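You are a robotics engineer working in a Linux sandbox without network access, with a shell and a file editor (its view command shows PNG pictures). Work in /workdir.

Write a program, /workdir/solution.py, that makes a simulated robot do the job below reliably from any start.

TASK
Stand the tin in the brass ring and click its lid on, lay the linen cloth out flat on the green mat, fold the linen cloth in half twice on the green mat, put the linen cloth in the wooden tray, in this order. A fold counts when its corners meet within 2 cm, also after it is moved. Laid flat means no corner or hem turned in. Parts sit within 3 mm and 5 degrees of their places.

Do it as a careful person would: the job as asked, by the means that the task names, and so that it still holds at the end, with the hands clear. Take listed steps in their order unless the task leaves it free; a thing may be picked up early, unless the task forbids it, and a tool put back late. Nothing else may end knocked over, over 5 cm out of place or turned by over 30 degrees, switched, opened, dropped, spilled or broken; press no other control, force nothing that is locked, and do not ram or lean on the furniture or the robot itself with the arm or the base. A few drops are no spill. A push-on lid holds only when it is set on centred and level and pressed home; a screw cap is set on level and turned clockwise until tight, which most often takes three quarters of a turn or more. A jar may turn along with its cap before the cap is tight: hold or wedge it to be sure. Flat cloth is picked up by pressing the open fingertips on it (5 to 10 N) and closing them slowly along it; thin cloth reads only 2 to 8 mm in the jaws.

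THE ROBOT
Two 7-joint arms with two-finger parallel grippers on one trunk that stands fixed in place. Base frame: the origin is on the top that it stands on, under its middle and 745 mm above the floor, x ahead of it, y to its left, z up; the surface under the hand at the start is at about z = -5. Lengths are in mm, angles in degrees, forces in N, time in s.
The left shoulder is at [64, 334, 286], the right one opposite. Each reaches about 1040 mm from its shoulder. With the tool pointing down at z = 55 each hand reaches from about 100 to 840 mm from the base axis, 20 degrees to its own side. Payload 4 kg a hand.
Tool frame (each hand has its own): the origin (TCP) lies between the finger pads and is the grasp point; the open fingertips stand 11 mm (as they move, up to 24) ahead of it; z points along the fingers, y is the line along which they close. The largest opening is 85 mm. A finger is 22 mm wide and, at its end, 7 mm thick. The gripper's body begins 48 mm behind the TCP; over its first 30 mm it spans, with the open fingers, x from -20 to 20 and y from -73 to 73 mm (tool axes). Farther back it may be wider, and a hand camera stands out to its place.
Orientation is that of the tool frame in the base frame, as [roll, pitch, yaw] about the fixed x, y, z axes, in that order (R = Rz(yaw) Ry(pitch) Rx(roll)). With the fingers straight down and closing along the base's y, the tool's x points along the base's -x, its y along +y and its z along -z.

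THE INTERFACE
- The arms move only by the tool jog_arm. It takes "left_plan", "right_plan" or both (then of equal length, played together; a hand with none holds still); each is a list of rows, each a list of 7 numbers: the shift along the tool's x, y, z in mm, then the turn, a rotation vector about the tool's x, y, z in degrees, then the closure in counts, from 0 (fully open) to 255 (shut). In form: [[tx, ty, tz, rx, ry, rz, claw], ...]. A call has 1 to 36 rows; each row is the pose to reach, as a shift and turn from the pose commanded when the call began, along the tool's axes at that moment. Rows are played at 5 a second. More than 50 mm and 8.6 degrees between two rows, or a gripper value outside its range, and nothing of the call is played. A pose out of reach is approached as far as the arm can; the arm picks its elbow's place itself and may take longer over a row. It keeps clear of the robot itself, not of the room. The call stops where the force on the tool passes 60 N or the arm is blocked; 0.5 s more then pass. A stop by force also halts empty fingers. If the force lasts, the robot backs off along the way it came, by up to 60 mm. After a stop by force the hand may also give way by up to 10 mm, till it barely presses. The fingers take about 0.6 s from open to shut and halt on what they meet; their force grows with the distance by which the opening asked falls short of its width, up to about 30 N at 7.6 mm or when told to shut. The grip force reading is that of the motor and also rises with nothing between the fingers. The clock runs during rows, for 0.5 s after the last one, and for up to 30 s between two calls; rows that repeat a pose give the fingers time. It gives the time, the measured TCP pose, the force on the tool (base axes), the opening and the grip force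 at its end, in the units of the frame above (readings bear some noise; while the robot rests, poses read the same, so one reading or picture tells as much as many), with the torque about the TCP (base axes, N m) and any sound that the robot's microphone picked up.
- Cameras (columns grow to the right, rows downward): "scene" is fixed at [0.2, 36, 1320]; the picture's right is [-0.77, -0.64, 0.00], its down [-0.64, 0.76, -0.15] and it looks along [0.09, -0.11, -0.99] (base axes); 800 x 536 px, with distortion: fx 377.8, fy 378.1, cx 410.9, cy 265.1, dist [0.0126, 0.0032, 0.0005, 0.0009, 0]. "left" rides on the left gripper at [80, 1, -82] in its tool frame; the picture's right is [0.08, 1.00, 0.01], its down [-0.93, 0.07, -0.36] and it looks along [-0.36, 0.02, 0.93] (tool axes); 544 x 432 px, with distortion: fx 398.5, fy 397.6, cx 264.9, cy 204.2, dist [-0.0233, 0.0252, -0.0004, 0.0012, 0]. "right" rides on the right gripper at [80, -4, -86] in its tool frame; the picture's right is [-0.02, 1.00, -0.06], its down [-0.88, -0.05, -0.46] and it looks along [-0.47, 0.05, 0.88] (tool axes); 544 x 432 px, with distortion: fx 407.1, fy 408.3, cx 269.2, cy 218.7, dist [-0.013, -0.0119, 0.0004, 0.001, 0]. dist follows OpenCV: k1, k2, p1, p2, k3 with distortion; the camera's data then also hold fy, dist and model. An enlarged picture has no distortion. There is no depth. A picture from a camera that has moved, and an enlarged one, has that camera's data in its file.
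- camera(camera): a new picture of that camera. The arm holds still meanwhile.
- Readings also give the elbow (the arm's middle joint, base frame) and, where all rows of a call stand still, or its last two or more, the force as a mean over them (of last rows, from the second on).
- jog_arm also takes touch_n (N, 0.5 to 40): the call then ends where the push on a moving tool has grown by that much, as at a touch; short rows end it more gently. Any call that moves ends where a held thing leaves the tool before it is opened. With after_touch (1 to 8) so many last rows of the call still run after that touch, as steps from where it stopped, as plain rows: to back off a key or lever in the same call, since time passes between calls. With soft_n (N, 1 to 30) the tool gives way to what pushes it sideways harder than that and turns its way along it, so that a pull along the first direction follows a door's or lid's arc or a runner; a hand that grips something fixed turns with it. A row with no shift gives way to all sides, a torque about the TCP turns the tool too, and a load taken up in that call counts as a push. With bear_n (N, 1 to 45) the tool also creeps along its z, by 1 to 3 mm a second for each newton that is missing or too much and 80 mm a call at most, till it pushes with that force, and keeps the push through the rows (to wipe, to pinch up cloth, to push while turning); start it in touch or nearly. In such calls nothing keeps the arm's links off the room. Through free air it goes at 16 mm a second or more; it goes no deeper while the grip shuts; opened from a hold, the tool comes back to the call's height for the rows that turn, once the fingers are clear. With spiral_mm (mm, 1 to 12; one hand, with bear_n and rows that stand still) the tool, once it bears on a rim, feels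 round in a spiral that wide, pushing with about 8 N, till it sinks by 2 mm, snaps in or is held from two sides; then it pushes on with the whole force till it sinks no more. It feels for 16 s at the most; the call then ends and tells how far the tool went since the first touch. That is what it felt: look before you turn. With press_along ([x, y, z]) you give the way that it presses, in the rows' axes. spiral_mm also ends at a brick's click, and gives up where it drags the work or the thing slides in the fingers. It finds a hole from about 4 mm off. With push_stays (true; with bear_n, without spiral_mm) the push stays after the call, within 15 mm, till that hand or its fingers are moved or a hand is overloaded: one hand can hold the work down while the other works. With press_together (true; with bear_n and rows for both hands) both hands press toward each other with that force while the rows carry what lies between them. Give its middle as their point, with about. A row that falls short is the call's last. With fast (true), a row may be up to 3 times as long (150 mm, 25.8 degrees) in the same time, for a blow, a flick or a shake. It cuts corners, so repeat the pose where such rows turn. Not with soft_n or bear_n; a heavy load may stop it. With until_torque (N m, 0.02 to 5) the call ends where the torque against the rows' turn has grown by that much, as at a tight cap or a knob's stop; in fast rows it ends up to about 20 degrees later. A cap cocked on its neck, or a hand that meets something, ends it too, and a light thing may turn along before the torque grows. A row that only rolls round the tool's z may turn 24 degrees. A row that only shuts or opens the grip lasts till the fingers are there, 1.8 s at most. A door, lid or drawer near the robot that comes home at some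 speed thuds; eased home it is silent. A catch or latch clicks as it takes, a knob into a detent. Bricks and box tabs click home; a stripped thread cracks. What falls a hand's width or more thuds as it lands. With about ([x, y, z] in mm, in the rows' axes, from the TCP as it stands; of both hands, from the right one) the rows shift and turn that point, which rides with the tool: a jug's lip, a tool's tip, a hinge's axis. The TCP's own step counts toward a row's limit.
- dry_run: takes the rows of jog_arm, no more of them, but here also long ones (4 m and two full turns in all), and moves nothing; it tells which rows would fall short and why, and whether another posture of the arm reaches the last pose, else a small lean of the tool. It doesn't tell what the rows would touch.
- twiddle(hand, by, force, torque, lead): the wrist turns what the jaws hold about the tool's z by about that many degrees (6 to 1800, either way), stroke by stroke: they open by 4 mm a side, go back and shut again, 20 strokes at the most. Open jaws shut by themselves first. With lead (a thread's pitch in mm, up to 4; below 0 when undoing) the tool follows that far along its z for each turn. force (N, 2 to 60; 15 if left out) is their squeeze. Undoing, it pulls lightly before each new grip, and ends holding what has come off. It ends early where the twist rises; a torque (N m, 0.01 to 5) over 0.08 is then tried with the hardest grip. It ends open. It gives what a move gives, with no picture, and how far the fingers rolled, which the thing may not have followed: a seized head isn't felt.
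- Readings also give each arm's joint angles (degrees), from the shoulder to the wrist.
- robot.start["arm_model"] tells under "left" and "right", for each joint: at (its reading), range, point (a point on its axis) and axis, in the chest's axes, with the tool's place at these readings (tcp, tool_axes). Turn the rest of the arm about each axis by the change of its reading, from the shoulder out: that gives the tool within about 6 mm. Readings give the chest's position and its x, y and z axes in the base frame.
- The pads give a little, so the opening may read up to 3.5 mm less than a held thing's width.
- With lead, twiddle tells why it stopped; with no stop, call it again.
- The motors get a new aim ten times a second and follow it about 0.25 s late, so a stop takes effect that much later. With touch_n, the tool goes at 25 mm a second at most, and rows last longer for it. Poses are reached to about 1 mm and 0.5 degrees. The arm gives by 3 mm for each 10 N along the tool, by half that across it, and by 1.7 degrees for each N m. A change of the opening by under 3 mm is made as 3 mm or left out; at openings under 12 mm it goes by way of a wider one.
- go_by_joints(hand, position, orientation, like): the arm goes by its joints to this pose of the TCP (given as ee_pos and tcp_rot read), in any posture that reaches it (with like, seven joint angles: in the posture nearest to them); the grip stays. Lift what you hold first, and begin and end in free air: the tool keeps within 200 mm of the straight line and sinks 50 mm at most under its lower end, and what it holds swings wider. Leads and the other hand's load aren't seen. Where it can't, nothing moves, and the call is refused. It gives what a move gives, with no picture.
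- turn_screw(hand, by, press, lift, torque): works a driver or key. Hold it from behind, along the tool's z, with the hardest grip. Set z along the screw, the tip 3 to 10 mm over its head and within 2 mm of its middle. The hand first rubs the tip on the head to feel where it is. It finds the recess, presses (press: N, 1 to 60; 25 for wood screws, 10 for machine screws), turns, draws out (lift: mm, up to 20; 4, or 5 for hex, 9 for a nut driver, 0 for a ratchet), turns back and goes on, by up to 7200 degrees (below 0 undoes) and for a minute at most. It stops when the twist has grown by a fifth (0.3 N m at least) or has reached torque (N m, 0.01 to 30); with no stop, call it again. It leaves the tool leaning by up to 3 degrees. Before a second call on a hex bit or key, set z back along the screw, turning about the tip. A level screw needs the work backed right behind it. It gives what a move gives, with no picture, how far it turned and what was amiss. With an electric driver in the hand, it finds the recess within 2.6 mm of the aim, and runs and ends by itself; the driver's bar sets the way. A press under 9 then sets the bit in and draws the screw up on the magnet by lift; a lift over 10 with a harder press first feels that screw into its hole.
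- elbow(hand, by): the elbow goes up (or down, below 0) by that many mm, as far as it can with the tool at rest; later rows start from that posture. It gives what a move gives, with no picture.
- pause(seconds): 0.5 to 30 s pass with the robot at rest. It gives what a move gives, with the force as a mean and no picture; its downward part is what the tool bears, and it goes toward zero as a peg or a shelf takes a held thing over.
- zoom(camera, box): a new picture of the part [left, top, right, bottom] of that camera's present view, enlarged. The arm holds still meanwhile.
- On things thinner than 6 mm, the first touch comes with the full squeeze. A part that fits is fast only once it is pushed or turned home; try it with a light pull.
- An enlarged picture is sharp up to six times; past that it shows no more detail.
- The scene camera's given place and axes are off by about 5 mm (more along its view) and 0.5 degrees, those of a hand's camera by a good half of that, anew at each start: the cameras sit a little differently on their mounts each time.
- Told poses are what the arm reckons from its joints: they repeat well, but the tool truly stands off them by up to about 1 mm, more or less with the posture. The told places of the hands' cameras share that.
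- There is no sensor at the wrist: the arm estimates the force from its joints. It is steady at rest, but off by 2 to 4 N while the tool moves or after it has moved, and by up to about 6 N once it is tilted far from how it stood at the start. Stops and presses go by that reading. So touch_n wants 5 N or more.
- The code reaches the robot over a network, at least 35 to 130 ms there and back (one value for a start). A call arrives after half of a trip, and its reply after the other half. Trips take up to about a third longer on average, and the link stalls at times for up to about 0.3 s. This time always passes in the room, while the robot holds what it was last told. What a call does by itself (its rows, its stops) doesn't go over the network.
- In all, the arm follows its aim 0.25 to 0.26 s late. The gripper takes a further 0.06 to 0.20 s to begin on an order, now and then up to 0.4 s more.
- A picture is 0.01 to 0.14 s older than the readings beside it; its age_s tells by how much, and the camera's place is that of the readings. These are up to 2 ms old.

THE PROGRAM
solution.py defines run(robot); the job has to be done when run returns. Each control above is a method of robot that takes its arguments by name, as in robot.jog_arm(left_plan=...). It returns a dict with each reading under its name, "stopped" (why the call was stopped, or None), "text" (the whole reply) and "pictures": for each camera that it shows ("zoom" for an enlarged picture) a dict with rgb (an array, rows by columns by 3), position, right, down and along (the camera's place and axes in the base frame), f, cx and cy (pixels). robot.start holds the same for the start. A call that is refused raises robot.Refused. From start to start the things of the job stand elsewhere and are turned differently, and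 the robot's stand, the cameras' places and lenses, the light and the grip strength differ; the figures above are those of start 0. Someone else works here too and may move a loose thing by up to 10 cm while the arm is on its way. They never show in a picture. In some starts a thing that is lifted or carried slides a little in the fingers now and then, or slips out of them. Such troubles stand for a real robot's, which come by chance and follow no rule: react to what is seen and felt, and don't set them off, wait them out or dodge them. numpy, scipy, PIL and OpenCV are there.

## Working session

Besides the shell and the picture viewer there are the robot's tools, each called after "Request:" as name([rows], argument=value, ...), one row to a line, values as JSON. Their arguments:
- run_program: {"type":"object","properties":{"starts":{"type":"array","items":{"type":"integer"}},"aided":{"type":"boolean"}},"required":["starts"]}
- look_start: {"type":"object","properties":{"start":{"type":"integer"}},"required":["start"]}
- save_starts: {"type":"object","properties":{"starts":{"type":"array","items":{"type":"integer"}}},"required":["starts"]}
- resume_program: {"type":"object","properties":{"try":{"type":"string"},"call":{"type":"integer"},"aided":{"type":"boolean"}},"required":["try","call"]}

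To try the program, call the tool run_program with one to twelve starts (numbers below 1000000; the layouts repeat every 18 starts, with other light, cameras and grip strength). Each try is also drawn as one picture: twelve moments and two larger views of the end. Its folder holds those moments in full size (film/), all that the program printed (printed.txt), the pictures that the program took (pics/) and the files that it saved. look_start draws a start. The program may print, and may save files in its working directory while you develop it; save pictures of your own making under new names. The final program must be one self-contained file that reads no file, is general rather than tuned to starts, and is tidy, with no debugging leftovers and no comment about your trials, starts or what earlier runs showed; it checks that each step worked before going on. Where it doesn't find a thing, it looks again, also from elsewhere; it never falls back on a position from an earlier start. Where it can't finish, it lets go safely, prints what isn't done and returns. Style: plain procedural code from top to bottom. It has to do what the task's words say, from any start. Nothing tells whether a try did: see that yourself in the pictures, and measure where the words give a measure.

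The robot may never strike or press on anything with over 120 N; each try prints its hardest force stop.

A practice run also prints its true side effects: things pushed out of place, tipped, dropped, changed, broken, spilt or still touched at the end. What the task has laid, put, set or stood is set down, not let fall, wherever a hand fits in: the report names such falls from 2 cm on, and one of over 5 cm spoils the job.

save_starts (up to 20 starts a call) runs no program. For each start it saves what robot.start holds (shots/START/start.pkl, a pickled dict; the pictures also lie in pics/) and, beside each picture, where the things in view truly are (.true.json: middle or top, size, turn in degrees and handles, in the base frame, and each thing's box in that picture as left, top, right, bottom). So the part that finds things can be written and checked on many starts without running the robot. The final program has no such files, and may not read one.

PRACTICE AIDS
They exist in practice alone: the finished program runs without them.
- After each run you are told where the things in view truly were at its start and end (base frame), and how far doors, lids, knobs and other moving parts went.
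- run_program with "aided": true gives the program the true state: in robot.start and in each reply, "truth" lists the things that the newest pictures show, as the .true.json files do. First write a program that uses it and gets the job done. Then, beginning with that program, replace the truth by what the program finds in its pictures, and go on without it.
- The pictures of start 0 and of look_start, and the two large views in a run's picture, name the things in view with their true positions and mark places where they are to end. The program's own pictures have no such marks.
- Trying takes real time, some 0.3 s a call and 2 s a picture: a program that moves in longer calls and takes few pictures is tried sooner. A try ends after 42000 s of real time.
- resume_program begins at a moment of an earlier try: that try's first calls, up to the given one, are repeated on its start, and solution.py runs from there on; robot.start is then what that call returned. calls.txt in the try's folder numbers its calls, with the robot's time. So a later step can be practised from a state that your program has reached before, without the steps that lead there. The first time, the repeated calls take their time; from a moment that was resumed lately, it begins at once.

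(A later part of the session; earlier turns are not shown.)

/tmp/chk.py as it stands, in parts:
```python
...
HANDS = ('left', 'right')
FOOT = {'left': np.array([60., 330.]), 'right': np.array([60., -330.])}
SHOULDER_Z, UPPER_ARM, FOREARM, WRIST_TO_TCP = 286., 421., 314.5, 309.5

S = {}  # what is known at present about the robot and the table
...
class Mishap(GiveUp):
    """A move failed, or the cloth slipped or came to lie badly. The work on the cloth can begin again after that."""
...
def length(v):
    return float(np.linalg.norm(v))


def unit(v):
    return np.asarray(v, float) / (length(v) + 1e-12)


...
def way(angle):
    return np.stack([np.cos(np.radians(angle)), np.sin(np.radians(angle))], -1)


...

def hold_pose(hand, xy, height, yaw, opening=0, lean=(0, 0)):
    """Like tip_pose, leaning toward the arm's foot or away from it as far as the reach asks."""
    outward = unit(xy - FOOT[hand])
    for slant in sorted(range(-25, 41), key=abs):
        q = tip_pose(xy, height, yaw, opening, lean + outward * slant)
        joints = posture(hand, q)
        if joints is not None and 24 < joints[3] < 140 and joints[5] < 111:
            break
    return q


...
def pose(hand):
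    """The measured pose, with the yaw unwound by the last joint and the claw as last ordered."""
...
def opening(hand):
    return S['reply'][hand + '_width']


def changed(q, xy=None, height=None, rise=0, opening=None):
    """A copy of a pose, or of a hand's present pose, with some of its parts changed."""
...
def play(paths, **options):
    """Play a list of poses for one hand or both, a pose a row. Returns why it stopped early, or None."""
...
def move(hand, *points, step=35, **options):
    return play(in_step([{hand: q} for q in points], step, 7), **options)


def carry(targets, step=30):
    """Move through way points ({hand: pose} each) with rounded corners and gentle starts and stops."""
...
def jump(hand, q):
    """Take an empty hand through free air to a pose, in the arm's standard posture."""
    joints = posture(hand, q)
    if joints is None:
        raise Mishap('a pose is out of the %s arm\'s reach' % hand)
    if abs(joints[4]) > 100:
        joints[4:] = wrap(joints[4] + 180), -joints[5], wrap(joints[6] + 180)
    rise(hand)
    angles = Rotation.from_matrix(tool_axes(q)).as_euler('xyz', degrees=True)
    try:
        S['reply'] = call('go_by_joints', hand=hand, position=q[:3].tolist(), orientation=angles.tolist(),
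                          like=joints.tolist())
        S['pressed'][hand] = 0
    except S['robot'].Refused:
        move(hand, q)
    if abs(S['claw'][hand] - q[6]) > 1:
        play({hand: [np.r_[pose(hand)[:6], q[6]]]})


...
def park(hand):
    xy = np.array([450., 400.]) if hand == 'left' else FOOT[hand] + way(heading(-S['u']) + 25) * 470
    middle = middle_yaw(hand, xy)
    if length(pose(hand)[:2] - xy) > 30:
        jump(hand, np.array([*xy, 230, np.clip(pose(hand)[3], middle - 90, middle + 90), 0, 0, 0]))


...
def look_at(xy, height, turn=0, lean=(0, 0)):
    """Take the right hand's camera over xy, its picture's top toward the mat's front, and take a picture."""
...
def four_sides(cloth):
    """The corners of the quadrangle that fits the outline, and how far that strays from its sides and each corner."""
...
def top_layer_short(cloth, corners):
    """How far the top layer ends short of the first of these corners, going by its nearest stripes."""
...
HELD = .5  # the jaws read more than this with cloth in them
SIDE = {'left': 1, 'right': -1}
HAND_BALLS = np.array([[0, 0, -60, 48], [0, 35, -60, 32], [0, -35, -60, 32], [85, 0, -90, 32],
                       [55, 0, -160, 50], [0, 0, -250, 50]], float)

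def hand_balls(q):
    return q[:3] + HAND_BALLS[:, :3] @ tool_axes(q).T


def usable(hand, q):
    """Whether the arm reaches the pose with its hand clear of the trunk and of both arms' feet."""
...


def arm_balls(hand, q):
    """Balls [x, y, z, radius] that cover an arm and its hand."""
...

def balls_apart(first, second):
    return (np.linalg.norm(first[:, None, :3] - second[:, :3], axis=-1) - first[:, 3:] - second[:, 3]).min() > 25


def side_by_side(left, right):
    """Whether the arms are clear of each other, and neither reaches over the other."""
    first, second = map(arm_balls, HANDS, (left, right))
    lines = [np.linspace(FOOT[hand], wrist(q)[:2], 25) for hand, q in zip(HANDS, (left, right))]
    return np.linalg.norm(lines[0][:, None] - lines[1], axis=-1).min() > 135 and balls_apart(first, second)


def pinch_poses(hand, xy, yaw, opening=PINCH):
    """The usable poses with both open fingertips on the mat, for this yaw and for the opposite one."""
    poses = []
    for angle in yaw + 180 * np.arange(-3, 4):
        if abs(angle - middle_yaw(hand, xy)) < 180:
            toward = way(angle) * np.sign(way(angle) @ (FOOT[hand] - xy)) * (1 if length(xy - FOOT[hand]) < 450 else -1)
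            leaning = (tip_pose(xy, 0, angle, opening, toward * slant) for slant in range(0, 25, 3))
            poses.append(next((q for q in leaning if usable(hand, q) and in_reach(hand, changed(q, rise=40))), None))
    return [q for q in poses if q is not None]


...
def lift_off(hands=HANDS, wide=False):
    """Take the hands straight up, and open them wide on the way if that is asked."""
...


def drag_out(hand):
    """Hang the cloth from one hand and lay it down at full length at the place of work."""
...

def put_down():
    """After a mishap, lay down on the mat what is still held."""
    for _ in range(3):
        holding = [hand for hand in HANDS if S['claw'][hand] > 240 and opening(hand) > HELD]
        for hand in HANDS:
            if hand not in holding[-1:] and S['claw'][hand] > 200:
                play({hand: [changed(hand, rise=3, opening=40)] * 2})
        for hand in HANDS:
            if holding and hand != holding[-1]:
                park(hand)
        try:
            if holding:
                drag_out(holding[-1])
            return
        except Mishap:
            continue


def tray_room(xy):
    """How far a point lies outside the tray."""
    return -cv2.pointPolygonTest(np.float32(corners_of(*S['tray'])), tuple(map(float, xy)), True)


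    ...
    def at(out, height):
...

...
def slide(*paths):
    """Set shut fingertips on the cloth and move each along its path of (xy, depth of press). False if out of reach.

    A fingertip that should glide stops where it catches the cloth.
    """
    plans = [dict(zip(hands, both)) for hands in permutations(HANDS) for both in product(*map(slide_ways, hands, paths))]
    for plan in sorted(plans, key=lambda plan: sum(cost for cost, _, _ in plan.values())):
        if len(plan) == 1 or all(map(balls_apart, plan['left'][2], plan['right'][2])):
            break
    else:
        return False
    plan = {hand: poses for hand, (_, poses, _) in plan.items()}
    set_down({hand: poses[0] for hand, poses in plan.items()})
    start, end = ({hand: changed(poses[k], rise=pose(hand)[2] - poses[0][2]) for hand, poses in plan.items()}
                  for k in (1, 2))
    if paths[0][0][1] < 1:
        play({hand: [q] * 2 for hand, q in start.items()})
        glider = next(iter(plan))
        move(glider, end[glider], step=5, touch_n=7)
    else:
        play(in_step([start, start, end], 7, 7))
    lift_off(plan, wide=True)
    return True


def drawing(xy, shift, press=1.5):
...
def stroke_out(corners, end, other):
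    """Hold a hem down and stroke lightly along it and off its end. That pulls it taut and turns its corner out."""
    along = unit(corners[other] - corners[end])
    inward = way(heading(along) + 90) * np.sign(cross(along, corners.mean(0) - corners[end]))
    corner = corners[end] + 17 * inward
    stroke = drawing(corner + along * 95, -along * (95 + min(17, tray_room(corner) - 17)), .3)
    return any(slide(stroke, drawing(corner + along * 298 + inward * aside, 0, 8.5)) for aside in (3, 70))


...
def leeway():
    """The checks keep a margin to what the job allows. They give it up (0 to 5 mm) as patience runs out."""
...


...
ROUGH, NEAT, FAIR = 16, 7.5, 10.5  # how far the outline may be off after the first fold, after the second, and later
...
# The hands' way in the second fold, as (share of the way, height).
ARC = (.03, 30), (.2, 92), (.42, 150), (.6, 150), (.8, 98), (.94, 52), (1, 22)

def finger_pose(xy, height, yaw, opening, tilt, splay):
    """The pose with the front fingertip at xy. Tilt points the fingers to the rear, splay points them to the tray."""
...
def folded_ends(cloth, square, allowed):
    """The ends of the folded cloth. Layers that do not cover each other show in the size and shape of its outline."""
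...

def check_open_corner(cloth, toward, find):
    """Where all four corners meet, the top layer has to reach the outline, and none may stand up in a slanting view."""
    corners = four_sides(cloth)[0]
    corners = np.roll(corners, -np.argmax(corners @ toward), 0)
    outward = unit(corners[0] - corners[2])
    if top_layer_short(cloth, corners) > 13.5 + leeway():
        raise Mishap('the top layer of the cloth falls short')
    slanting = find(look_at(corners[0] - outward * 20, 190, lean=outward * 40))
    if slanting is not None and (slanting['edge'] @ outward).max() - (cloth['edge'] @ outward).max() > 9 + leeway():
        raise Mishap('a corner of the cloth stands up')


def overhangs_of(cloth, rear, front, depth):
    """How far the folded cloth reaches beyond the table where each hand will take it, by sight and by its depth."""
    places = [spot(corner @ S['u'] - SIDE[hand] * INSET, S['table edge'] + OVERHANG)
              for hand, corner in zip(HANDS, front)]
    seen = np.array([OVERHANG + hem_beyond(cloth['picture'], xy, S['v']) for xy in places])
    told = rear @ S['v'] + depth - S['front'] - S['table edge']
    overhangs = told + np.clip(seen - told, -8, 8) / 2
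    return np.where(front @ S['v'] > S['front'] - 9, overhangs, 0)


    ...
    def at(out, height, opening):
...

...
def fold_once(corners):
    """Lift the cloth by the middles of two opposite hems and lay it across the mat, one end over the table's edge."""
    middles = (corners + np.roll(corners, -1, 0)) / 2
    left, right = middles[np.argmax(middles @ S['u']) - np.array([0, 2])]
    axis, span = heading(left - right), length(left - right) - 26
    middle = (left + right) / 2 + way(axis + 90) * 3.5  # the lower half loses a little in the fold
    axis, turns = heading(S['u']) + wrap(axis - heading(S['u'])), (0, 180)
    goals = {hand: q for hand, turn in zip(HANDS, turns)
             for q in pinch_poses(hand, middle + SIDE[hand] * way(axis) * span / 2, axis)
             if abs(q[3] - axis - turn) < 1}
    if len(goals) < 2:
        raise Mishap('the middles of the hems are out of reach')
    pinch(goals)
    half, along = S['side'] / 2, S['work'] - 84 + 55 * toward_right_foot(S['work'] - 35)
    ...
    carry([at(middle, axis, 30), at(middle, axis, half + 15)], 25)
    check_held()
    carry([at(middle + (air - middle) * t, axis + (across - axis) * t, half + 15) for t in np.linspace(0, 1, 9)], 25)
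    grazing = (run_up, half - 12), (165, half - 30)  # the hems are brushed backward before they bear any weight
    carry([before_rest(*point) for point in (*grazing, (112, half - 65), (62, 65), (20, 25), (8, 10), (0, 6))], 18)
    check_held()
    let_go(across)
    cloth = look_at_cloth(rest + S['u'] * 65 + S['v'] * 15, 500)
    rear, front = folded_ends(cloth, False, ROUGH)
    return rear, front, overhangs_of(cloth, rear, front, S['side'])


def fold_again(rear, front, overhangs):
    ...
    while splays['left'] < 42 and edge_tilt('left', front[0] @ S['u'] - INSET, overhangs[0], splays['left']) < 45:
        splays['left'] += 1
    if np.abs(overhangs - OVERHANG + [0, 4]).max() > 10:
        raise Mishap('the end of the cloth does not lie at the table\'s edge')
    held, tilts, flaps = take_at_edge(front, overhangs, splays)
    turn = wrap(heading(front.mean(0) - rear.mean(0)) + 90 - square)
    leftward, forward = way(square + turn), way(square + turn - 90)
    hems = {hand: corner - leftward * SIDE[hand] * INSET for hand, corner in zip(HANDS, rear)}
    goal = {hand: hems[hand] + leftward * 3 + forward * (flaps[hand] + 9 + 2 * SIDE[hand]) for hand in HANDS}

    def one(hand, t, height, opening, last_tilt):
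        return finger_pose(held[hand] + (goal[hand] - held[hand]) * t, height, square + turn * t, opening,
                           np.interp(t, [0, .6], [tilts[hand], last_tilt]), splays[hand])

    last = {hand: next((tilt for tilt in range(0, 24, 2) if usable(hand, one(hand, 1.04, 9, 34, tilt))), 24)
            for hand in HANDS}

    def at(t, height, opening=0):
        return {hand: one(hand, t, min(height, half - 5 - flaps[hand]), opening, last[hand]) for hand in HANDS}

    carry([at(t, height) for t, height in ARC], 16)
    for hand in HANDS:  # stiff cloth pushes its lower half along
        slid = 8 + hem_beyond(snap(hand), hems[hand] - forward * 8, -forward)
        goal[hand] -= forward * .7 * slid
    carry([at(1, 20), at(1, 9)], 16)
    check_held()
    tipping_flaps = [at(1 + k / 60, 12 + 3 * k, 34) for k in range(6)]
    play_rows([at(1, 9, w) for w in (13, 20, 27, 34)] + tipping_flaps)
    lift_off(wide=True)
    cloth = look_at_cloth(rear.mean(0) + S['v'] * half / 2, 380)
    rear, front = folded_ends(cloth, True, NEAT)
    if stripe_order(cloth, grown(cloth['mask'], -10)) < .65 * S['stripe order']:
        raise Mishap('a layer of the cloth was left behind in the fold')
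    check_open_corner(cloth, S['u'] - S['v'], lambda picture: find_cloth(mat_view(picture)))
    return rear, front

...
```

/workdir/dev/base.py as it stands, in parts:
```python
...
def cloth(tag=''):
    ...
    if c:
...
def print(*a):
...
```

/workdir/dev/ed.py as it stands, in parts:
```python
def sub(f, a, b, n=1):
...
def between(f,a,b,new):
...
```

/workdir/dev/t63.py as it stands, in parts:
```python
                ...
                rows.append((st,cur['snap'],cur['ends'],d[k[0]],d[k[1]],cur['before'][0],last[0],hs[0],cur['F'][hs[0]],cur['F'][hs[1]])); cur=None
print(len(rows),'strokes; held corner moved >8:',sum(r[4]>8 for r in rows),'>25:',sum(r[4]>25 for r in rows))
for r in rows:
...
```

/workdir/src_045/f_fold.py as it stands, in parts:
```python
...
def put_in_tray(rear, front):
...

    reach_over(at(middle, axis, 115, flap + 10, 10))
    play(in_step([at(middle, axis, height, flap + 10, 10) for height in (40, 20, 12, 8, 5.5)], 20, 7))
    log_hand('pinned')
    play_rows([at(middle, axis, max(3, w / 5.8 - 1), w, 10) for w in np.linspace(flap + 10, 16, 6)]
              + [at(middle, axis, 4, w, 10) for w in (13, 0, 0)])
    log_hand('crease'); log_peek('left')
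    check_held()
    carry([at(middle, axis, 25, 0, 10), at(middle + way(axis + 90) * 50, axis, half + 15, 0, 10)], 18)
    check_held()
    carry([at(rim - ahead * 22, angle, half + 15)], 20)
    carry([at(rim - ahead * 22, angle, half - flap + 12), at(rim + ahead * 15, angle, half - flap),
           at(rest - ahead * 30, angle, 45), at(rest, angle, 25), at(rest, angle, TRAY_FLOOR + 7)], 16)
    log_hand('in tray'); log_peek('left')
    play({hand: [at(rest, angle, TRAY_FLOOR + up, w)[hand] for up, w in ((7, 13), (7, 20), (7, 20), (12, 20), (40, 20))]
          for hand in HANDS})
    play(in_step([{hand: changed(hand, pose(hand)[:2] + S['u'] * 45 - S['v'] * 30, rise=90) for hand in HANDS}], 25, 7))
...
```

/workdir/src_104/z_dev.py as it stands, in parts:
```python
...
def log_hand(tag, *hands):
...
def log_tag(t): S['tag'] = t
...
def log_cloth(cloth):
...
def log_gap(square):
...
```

```bash
cd /workdir/dev; cat > t96.py <<'E'
exec(open('t63.py').read().split('print(len(rows)')[0])
from collections import Counter
C=Counter()
for r in rows:
    q={r[7]:r[8][1],'lr'.replace(r[7],''):r[9][1]}; a,b=map(np.array,r[2])
    nm=('F' if a[1]>-180 else 'B')+('L' if a[0]>0 else 'R')+('u' if abs(a-b)[0]>abs(a-b)[1] else 'v')
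    d=[np.hypot(q[h][0]-60,q[h][1]-330) for h in 'lr']
    C[nm,r[7],'crossed' if d[1]<d[0] else '']+=1
print(sorted(C.items()))
E
python3 t96.py 104; grep -h -A2 '^smooth' ../runs/104*/log.txt | grep -B1 unreach | grep smooth | tr '\n' ' '
```

```text
[(('BLu', 'l', ''), 20), (('BLv', 'l', 'crossed'), 11), (('BLv', 'r', ''), 2), (('BRu', 'r', ''), 23), (('BRv', 'r', ''), 19), (('FLu', 'l', ''), 17), (('FLv', 'l', ''), 9), (('FLv', 'r', 'crossed'), 15), (('FRu', 'r', ''), 19), (('FRv', 'l', ''), 28)]
smooth [163, -371] [148, -44] smooth [163, -350] [-157, -354] smooth [162, -356] [-176, -348] smooth [-158, -364] [155, -344] smooth [-158, -364] [-136, -44] smooth [154, -350] [-161, -343] smooth [-216, -370] [108, -385] smooth [109, -384] [144, -78] smooth [-163, -358] [-164, -37] smooth [-163, -358] [165, -360] smooth [162, -362] [-164, -355] smooth [-172, -364] [148, -381] smooth [148, -381] [-172, -364] smooth [-89, -400] [-193, -89] smooth [-197, -92] [-82, -393] 
```

```bash
cd /workdir/dev; cat > e48.py <<'E'
from ed import sub, between
# arms' clearance moves to the geometry part
s=open('../src/e_cloth.py').read()
i=s.index('HAND_BALLS = '); j=s.index('def pinch_poses')
block=s[i:j]; open('../src/e_cloth.py','w').write(s[:i]+'\n\n'+s[j:])
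k=block.index('def hand_balls'); const,funcs=block[:k].rstrip()+'\n',block[k:]
funcs=funcs.replace('''def balls_apart(first, second):
    return (np.linalg.norm(first[:, None, :3] - second[:, :3], axis=-1) - first[:, 3:] - second[:, 3]).min() > 25
''','''def clearance(first, second):
    return (np.linalg.norm(first[:, None, :3] - second[:, :3], axis=-1) - first[:, 3:] - second[:, 3]).min()
''').replace('and balls_apart(first, second)','and clearance(first, second) > 25')
sub('a_core','314.5, 309.5\n','314.5, 309.5\n'+const)
sub('a_core','def hold_pose(',funcs+'def hold_pose(')
sub('a_core','''        move(hand, q)
    if abs(S''','''        other = HANDS[hand == 'left']
        gaps = [clearance(arm_balls(hand, p), arm_balls(other, pose(other))) for p in np.linspace(pose(hand), q, 20)]
        if min(gaps) < min(gaps[0], gaps[-1], 15) - 5:
            raise Mishap('the %s arm is in the way' % other) from None
        move(hand, q)
    if abs(S''')
between('e_cloth','def put_down','def tray_room','''def put_down():
    """After a mishap, lay down on the mat what is still held, and take the arms out of each other's way."""
    for _ in range(3):
        holding = [hand for hand in HANDS if S['claw'][hand] > 240 and opening(hand) > HELD][-1:]
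        log_hand('put down')
        free = [hand for hand in HANDS if hand not in holding]
        for hand in free:
            if S['claw'][hand] > 200:
                play({hand: [changed(hand, rise=3, opening=40)] * 2})
        for hand in free * 2:
            with suppress(Mishap):
                park(hand)
        with suppress(Mishap):
            for hand in holding:
                drag_out(hand)
            return


''')
sub('e_cloth',"all(map(balls_apart, plan['left'][2], plan['right'][2]))","min(map(clearance, plan['left'][2], plan['right'][2])) > 25")
sub('e_cloth',"step=5, touch_n=7)","step=5, touch_n=10)")
sub('e_cloth','''    lift_off(plan, wide=True)
    return True''','''    lift_off(plan, wide=True)
    if len(plan) > 1:
        park(min(HANDS, key=lambda hand: length(pose(hand)[:2] - FOOT['left'])))
    return True''')
sub('e_cloth',"along * 298 + inward * aside, 0, 8.5)) for aside in (3, 70))","along * far + inward * aside, 0, 7))\n               for far, aside in ((288, 3), (288, 70), (235, 3)))")
# folding
sub('f_fold',"(.8, 98), (.94, 52), (1, 22)","(.8, 98), (.91, 54), (.965, 24)")
sub('f_fold',"way(axis + 90) * 3.5 ","way(axis + 90) * 5 ")
sub('f_fold','''    rear, front = folded_ends(cloth, False, ROUGH)
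''','''    rear, front = folded_ends(cloth, False, ROUGH)
    if top_layer_short(cloth, corners_from(cloth, S['u'] - S['v'])) > 9 + 2 * leeway():
        raise Mishap('the top layer of the cloth falls short')
''')
between('f_fold','def check_open_corner','def overhangs_of','''def corners_from(cloth, toward):
    """The corners of the outline, beginning with the one that lies farthest this way."""
    corners = four_sides(cloth)[0]
    return np.roll(corners, -np.argmax(corners @ toward), 0)


def check_open_corner(cloth, toward, find):
    """Where all four corners meet, the top layer has to reach the outline, and none may stand up in a slanting view."""
    corners = corners_from(cloth, toward)
    outward = unit(corners[0] - corners[2])
    log_tag('slant')
    slanting = find(look_at(corners[0] - outward * 20, 190, lean=outward * 40)) or cloth
    stands = max((slanting['edge'] @ outward).max() - (cloth['edge'] @ outward).max(), 0)
    log('NOTE', 'stands', stands, 'gap', log_gap(True)); log_cloth(None)
    if np.hypot(top_layer_short(cloth, corners), 1.5 * stands) > 13.5 + leeway():
        raise Mishap('the top corner of the cloth falls short or stands up')


''')
sub('f_fold',"(flaps[hand] + 9 + 2 * SIDE[hand])","(flaps[hand] + 7 + SIDE[hand])")
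between('f_fold',"    def one(hand, t,","    def at(t, height, opening=0):",'''    def one(hand, t, height, opening, last_tilt):
        tilt = np.interp(t, [0, .7], [tilts[hand], last_tilt])
        height -= (opening + 7) * min(way(tilt)[1], 0)
        return finger_pose(held[hand] + (goal[hand] - held[hand]) * t, height, square + turn * t, opening, tilt,
                           splays[hand])

    last = {hand: next((tilt for tilt in range(-14, 24, 2) if usable(hand, one(hand, 1.06, 9, 34, tilt))), 24)
            for hand in HANDS}

''')
sub('f_fold',"carry([at(1, 20), at(1, 9)], 16)","carry([at(*ARC[-1]), at(1, 10)], 8)  # on a slant, so that no slack gets under the fingers")
sub('f_fold',"[at(1 + k / 60, 12 + 3 * k, 34) for k in range(6)]","[at(1 + k / 60, 14 + 3 * k, 34) for k in range(6)]")
sub('f_fold',"[at(1, 9, w) for w in (13, 20, 27, 34)]","[at(1, 10 + w / 10, w) for w in (13, 20, 27, 34)]")
E
python3 e48.py && python3 final.py /tmp/chk.py && sed -i 's#open(./workdir/solution.py.)#open(sys.argv[1] if len(sys.argv)>1 else "/workdir/solution.py")#' lint.py && python3 lint.py /tmp/chk.py; grep -n balls_apart ../src/*.py; sed -n 1,14p ../src/e_cloth.py
```

```text
1909 lines, longest 122
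unused top set()
claw shadows {'opening'}
tip_ahead shadows {'opening'}
tip_pose shadows {'opening'}
hold_pose shadows {'opening'}
changed shadows {'rise', 'opening'}
outline shadows {'run'}
fit_line shadows {'spread'}
four_sides shadows {'run'}
pinch_poses shadows {'opening'}
gathering shadows {'press'}
hem_likeness shadows {'run'}
slide_ways shadows {'press'}
drawing shadows {'press'}
finger_pose shadows {'opening'}
scoop_poses shadows {'opening'}
fold_again shadows {'opening'}
put_in_tray shadows {'opening'}
# ---------------------------------------------------------------- handling the cloth

CLOTH_SIDE = 338
PATIENCE = 2750  # the number of calls after which the cloth is not spread again
PINCH = 42  # the opening from which the fingertips gather a ridge of cloth
HELD = .5  # the jaws read more than this with cloth in them
SIDE = {'left': 1, 'right': -1}


def pinch_poses(hand, xy, yaw, opening=PINCH):
    """The usable poses with both open fingertips on the mat, for this yaw and for the opposite one."""
    poses = []
    for angle in yaw + 180 * np.arange(-3, 4):
        if abs(angle - middle_yaw(hand, xy)) < 180:
```

```bash
cd /workdir; ls; ls src dev | head -200; wc -l src/*.py; cat dev/guard.py
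```

```text
__pycache__
dev
out
pics
runs
shots
solution.py
src
src_026
src_045
src_048
src_052
src_053
src_055
src_058
src_063
src_078
src_079
src_087
src_090
src_100
src_101
src_102
src_104
start0
dev:
aid.py
b.sh
base.py
cl.py
cl2.py
cl_view.py
corner.py
crop.py
ds.py
e.py
e1.py
e10.py
e11.py
e12.py
e13.py
e14.py
e15.py
e16.py
e17.py
e18.py
e19.py
e2.py
e20.py
e21.py
e22.py
e23.py
e24.py
e25.py
e26.py
e27.py
e28.py
e29.py
e3.py
e30.py
e31.py
e32.py
e33.py
e34.py
e35.py
e36.py
e37.py
e38.py
e39.py
e4.py
e40.py
e41.py
e42.py
e43.py
e44.py
e45.py
e46.py
e47.py
e48.py
e5.py
e6.py
e7.py
e8.py
e9.py
ed.py
f2.pkl
f3.pkl
f4.pkl
f5.pkl
fin.sh
final.py
fl.py
flats.pkl
flatv.py
folds.py
g.py
geo.pkl
geo.py
geo2.py
geo3.py
geo4.py
guard.py
gv.sh
kink.py
lay.py
layouts.pkl
lays.py
lib.py
lint.py
lv.sh
m1.py
m2.py
mont.py
multi.py
p1.py
pics.py
pk.py
pr.py
pv.py
raw.py
raw2.py
seq.py
sh2.py
sh3.py
short.sh
show.py
snaps.py
solution_102.py
stack.py
sum.sh
t1.py
t10.py
t11.py
t12.py
t13.py
t14.py
t15.py
t16.py
t17.py
t18.py
t19.py
t2.py
t20.py
t21.py
t22.py
t23.py
t24.py
t25.py
t26.py
t27.py
t28.py
t29.py
t3.py
t30.py
t31.py
t32.py
t33.py
t34.py
t35.py
t36.py
t37.py
t38.py
t39.sh
t4.py
t40.py
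t41.py
t42.py
t43.py
t44.py
t45.py
t46.py
t47.py
t48.py
t49.py
t5.py
t50.py
t51.py
t52.py
t53.py
t54.py
t55.py
t56.py
t57.py
t58.py
t59.py
t6.py
t60.py
t61.py
t62.py
t63.py
t64.py
t65.py
t66.py
t66b.py
t67.py
t68.py
t69.py
t7.py
t70.py
t71.py
t72.py
t73.py
t74.py
t75.py
t76.py
t77.py
t78.py
t79.py
t8.py
t80.py
t81.py
t82.py
t83.py
t84.py
t85.py
t86.py
t87.py
t88.py
t89.py
t9.py
t90.py
t91.py
t92.py
t93.py
t94.py
  330 src/a_core.py
  267 src/b_vision.py
  269 src/c_tin.py
  209 src/d_clothsee.py
  509 src/e_cloth.py
  334 src/f_fold.py
   55 src/y_run.py
   83 src/z_dev.py
 2056 total
_run = run
def run(robot):
    import traceback
    try: _run(robot)
    except Exception: log('CRASH', traceback.format_exc()[-900:])
    log_hand('END')
```

```bash
cd /workdir; cat src/a_core.py
```

```text
"""Stand the tin in the ring and click its lid on, spread the cloth, fold it twice and lay it in the tray.

A pose is an array [x, y, z, yaw, lean x, lean y, claw] in the base frame. The lean is the way and the
angle by which the fingers point off the vertical; the jaws close across the direction of the yaw.
On the table, `u` runs along the mat away from the tray and `v` across it toward its free front edge.
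"""
from contextlib import suppress
from itertools import permutations, product

import cv2
import numpy as np
from scipy import ndimage
from scipy.optimize import least_squares
from scipy.signal import find_peaks
from scipy.spatial.transform import Rotation

HANDS = ('left', 'right')
FOOT = {'left': np.array([60., 330.]), 'right': np.array([60., -330.])}
SHOULDER_Z, UPPER_ARM, FOREARM, WRIST_TO_TCP = 286., 421., 314.5, 309.5
HAND_BALLS = np.array([[0, 0, -60, 48], [0, 35, -60, 32], [0, -35, -60, 32], [85, 0, -90, 32],
                       [55, 0, -160, 50], [0, 0, -250, 50]], float)

S = {}  # what is known at present about the robot and the table


class GiveUp(Exception):
    """A step could not be brought to its end."""


class Mishap(GiveUp):
    """A move failed, or the cloth slipped or came to lie badly. The work on the cloth can begin again after that."""


# ---------------------------------------------------------------- geometry

def length(v):
    return float(np.linalg.norm(v))


def unit(v):
    return np.asarray(v, float) / (length(v) + 1e-12)


def heading(v):
    return float(np.degrees(np.arctan2(v[1], v[0])))


def way(angle):
    return np.stack([np.cos(np.radians(angle)), np.sin(np.radians(angle))], -1)


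def wrap(angle, period=360.):
    return (angle + period / 2) % period - period / 2


def cross(a, b):
    return a[..., 0] * b[..., 1] - a[..., 1] * b[..., 0]


def lifted(xy, z):
    xy = np.asarray(xy, float)
    return np.concatenate([xy, np.full(xy.shape[:-1] + (1,), z)], -1)


def spot(along, out):
    """The point that lies `along` the mat and `out` beyond its front edge."""
    return S['u'] * along + S['v'] * (S['front'] + out)


def tool_axes(q):
    turn = Rotation.from_rotvec([q[5], -q[4], 0], degrees=True) * Rotation.from_euler('z', q[3], degrees=True)
    return turn.as_matrix() @ np.diag([-1., 1., -1.])


def yaw_and_lean(axes):
    z = axes[:, 2]
    lean = unit(z[:2]) * np.degrees(np.arctan2(length(z[:2]), -z[2]))
    upright = Rotation.from_rotvec([lean[1], -lean[0], 0], degrees=True).as_matrix().T @ axes
    return heading(-upright[:, 0]), lean


def claw(opening):
    return float(np.clip((85 - opening) * 3, 0, 255))


def tip_ahead(opening):
    """How far the fingertips stand ahead of the TCP."""
    return float(np.interp(opening, [0, 20, 35, 50, 70, 85], [23.9, 23.7, 22.6, 20.6, 16.3, 11]))


def tip_pose(xy, height, yaw, opening, lean=(0, 0)):
    """The pose with the fingertips round xy and their lowest edge at this height over the mat."""
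    q = np.array([0, 0, 0, yaw, *lean, claw(opening)], float)
    axes = tool_axes(q)
    z = S['z0'] + height + 11 * abs(axes[2, 0]) + (opening / 2 + 7) * abs(axes[2, 1])
    q[:3] = lifted(xy, z) - axes[:, 2] * tip_ahead(opening)
    return q


def tip_place(q):
    return (q[:3] + tool_axes(q)[:, 2] * tip_ahead(85 - q[6] / 3))[:2]


def wrist(q):
    return q[:3] - WRIST_TO_TCP * tool_axes(q)[:, 2]


def middle_yaw(hand, xy):
    """The yaw at which the last joint is in the middle of its range."""
    return heading(np.asarray(xy[:2]) - FOOT[hand]) + 180


def posture(hand, q):
    """The joint angles for a pose with the elbow straight up, or None if it is out of reach."""
    w = wrist(q) - lifted(FOOT[hand], SHOULDER_Z)
    a, b, d = UPPER_ARM, FOREARM, length(w)
    if not a - b < d < a + b:
        return None
    elbow = 180 - np.degrees(np.arccos((a * a + b * b - d * d) / (2 * a * b)))
    shoulder = np.degrees(np.arctan2(length(w[:2]), w[2]) - np.arccos((a * a + d * d - b * b) / (2 * a * d)))
    forearm = Rotation.from_euler('ZY', [heading(w), shoulder + elbow], degrees=True)
    rest = forearm.inv() * Rotation.from_matrix(tool_axes(q) @ np.diag([-1, -1, 1]))
    j5, j6, j7 = rest.as_euler('ZYZ', degrees=True)
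    side = -1 if hand == 'left' else 1
    return np.array([side * heading(w), shoulder, 0, elbow, -side * j5, j6, -side * j7])


def in_reach(hand, q):
    j = posture(hand, q)
    return (j is not None and j[1] > -20 and 18 < j[3] < 142 and 8 < j[5] < 113 and abs(j[4]) < 150
            and abs(j[6]) < 168 and abs(q[3] - middle_yaw(hand, wrist(q))) < 185)


def hand_balls(q):
    return q[:3] + HAND_BALLS[:, :3] @ tool_axes(q).T


def usable(hand, q):
    """Whether the arm reaches the pose with its hand clear of the trunk and of both arms' feet."""
    posts = np.array([[15, 0], FOOT['left'], FOOT['right']])
    gaps = np.linalg.norm(hand_balls(q)[:, None, :2] - posts, axis=-1) - HAND_BALLS[:, 3:]
    return gaps.min() > 58 and in_reach(hand, q)


def arm_balls(hand, q):
    """Balls [x, y, z, radius] that cover an arm and its hand."""
    shoulder, joints = lifted(FOOT[hand], SHOULDER_Z), posture(hand, q)
    up, out = way(90 if joints is None else joints[1])
    elbow = shoulder + UPPER_ARM * np.r_[unit(wrist(q)[:2] - FOOT[hand]) * out, up]
    links = np.linspace([shoulder, elbow], [elbow, wrist(q)], 12).reshape(-1, 3)
    return np.vstack([np.c_[links, np.full(len(links), 58)], np.c_[hand_balls(q), HAND_BALLS[:, 3]]])


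def clearance(first, second):
    return (np.linalg.norm(first[:, None, :3] - second[:, :3], axis=-1) - first[:, 3:] - second[:, 3]).min()


def side_by_side(left, right):
    """Whether the arms are clear of each other, and neither reaches over the other."""
    first, second = map(arm_balls, HANDS, (left, right))
    lines = [np.linspace(FOOT[hand], wrist(q)[:2], 25) for hand, q in zip(HANDS, (left, right))]
    return np.linalg.norm(lines[0][:, None] - lines[1], axis=-1).min() > 135 and clearance(first, second) > 25


def hold_pose(hand, xy, height, yaw, opening=0, lean=(0, 0)):
    """Like tip_pose, leaning toward the arm's foot or away from it as far as the reach asks."""
    outward = unit(xy - FOOT[hand])
    for slant in sorted(range(-25, 41), key=abs):
        q = tip_pose(xy, height, yaw, opening, lean + outward * slant)
        joints = posture(hand, q)
        if joints is not None and 24 < joints[3] < 140 and joints[5] < 111:
            break
    return q


def raised(hand, q, height=115):
    """A pose within reach that has the fingertips straight above those of q."""
    return hold_pose(hand, tip_place(q), height, q[3], 85 - q[6] / 3, q[4:6])


# ---------------------------------------------------------------- moving the arms

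def call(control, **arguments):
    """Use one of the robot's controls, and count that."""
    S['calls'] += 1
    return getattr(S['robot'], control)(**arguments)


def pose(hand):
    """The measured pose, with the yaw unwound by the last joint and the claw as last ordered."""
    reply = S['reply']
    place = np.array(reply[hand + '_ee_pos'], float)
    axes = Rotation.from_euler('xyz', reply[hand + '_tcp_rot'], degrees=True).as_matrix()
    yaw, lean = yaw_and_lean(axes)
    joints = reply[hand + '_joint angles']
    wound = (joints[6] + wrap(joints[4]) * np.cos(np.radians(joints[5]))) * (1 if hand == 'left' else -1)
    guess = middle_yaw(hand, place - WRIST_TO_TCP * axes[:, 2]) - wound
    return np.array([*place, guess + wrap(yaw - guess), *lean, S['claw'][hand]])


def opening(hand):
    return S['reply'][hand + '_width']


def changed(q, xy=None, height=None, rise=0, opening=None):
    """A copy of a pose, or of a hand's present pose, with some of its parts changed."""
    q = pose(q) if isinstance(q, str) else q.copy()
    if xy is not None:
        q[:2] = xy
    if height is not None:
        q[2] = S['z0'] + height
    if opening is not None:
        q[6] = claw(opening)
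    q[2] += rise
    return q


def play(paths, **options):
    """Play a list of poses for one hand or both, a pose a row. Returns why it stopped early, or None."""
    count = max(map(len, paths.values()))
    begin = {hand: changed(hand, rise=-S['pressed'][hand]) for hand in paths}
    for first in range(0, count, 36):
        plans = {}
        for hand, path in paths.items():
            part = [path[min(k, len(path) - 1)] for k in range(first, min(count, first + 36))]
            back = tool_axes(begin[hand]).T
            plans[hand + '_plan'] = [
                np.r_[back @ (q - begin[hand])[:3],
                      Rotation.from_matrix(back @ tool_axes(q)).as_rotvec(degrees=True),
                      np.clip(q[6], 0, 255)].tolist() for q in part]
            begin[hand] = part[-1]
            S['claw'][hand] = part[-1][6]
        S['reply'] = call('jog_arm', **plans, **options)
        log_reply()
        stopped = S['reply']['stopped']
        S['heard'] += str(S['reply'].get('heard', ''))
        for hand in paths:
            short = pose(hand)[2] - begin[hand][2]
            S['pressed'][hand] = short if .4 < short < 15 and not stopped and 'bear_n' not in options else 0
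        if stopped:
            return stopped
    return None


def in_step(targets, step, turn):
    """Rows through the way points, such that the hands pass their way points together."""
    now = {hand: changed(hand, rise=-S['pressed'][hand]) for hand in targets[0]}
    paths = {hand: [] for hand in now}
    for target in targets:
        shifts = {hand: target[hand] - now[hand] for hand in now}
        rows = max(max(length(d[:3]) / step, (abs(d[3]) + length(d[4:6])) / turn) for d in shifts.values())
        rows = int(rows) + 1
        for hand in now:
            paths[hand] += [now[hand] + shifts[hand] * (k + 1) / rows for k in range(rows)]
        now = target
    return paths


def move(hand, *points, step=35, **options):
    return play(in_step([{hand: q} for q in points], step, 7), **options)


def carry(targets, step=30):
    """Move through way points ({hand: pose} each) with rounded corners and gentle starts and stops."""
    paths = in_step(targets, step, 7)
    for hand, path in paths.items():
        padded = np.array([changed(hand, rise=-S['pressed'][hand])] * 4 + path + [path[-1]] * 4)
        paths[hand] = [padded[k:k + 5].mean(0) for k in range(len(padded) - 4)]
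    if play(paths):
        raise Mishap('a move with the cloth was stopped')


def rise(hand):
    for _ in range(2):
        if pose(hand)[2] < S['z0'] + 115:
            move(hand, raised(hand, pose(hand)))


def jump(hand, q):
    """Take an empty hand through free air to a pose, in the arm's standard posture."""
    joints = posture(hand, q)
    if joints is None:
        raise Mishap('a pose is out of the %s arm\'s reach' % hand)
    if abs(joints[4]) > 100:
        joints[4:] = wrap(joints[4] + 180), -joints[5], wrap(joints[6] + 180)
    rise(hand)
    angles = Rotation.from_matrix(tool_axes(q)).as_euler('xyz', degrees=True)
    try:
        S['reply'] = call('go_by_joints', hand=hand, position=q[:3].tolist(), orientation=angles.tolist(),
                          like=joints.tolist())
        S['pressed'][hand] = 0
        log_reply()
    except S['robot'].Refused:
        log('   refused', hand, q.round(), sys.exc_info()[1])
        other = HANDS[hand == 'left']
        gaps = [clearance(arm_balls(hand, p), arm_balls(other, pose(other))) for p in np.linspace(pose(hand), q, 20)]
        if min(gaps) < min(gaps[0], gaps[-1], 15) - 5:
            raise Mishap('the %s arm is in the way' % other) from None
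        move(hand, q)
    if abs(S['claw'][hand] - q[6]) > 1:
        play({hand: [np.r_[pose(hand)[:6], q[6]]]})


def touch_down(hand, q, beyond=8, force=5):
    """Go down onto the pose, and a little beyond it, until something is felt."""
    return move(hand, changed(q, rise=-beyond), step=2, touch_n=force) is not None


def feel(hand, goal):
    """Go toward the pose until something is felt twice at the same place. False if nothing is."""
    last = None
    for _ in range(8):
        if move(hand, goal, step=2, touch_n=5) is None:
            break
        q = pose(hand)
        log('felt', q[:3])
        if last is not None and length((q - last)[:3]) < 2:
            return True
        last = q
        move(hand, q + np.r_[unit((q - goal)[:3]) * 10, np.zeros(4)])
    return False


def park(hand):
    xy = np.array([450., 400.]) if hand == 'left' else FOOT[hand] + way(heading(-S['u']) + 25) * 470
    middle = middle_yaw(hand, xy)
    if length(pose(hand)[:2] - xy) > 30:
        jump(hand, np.array([*xy, 230, np.clip(pose(hand)[3], middle - 90, middle + 90), 0, 0, 0]))
```

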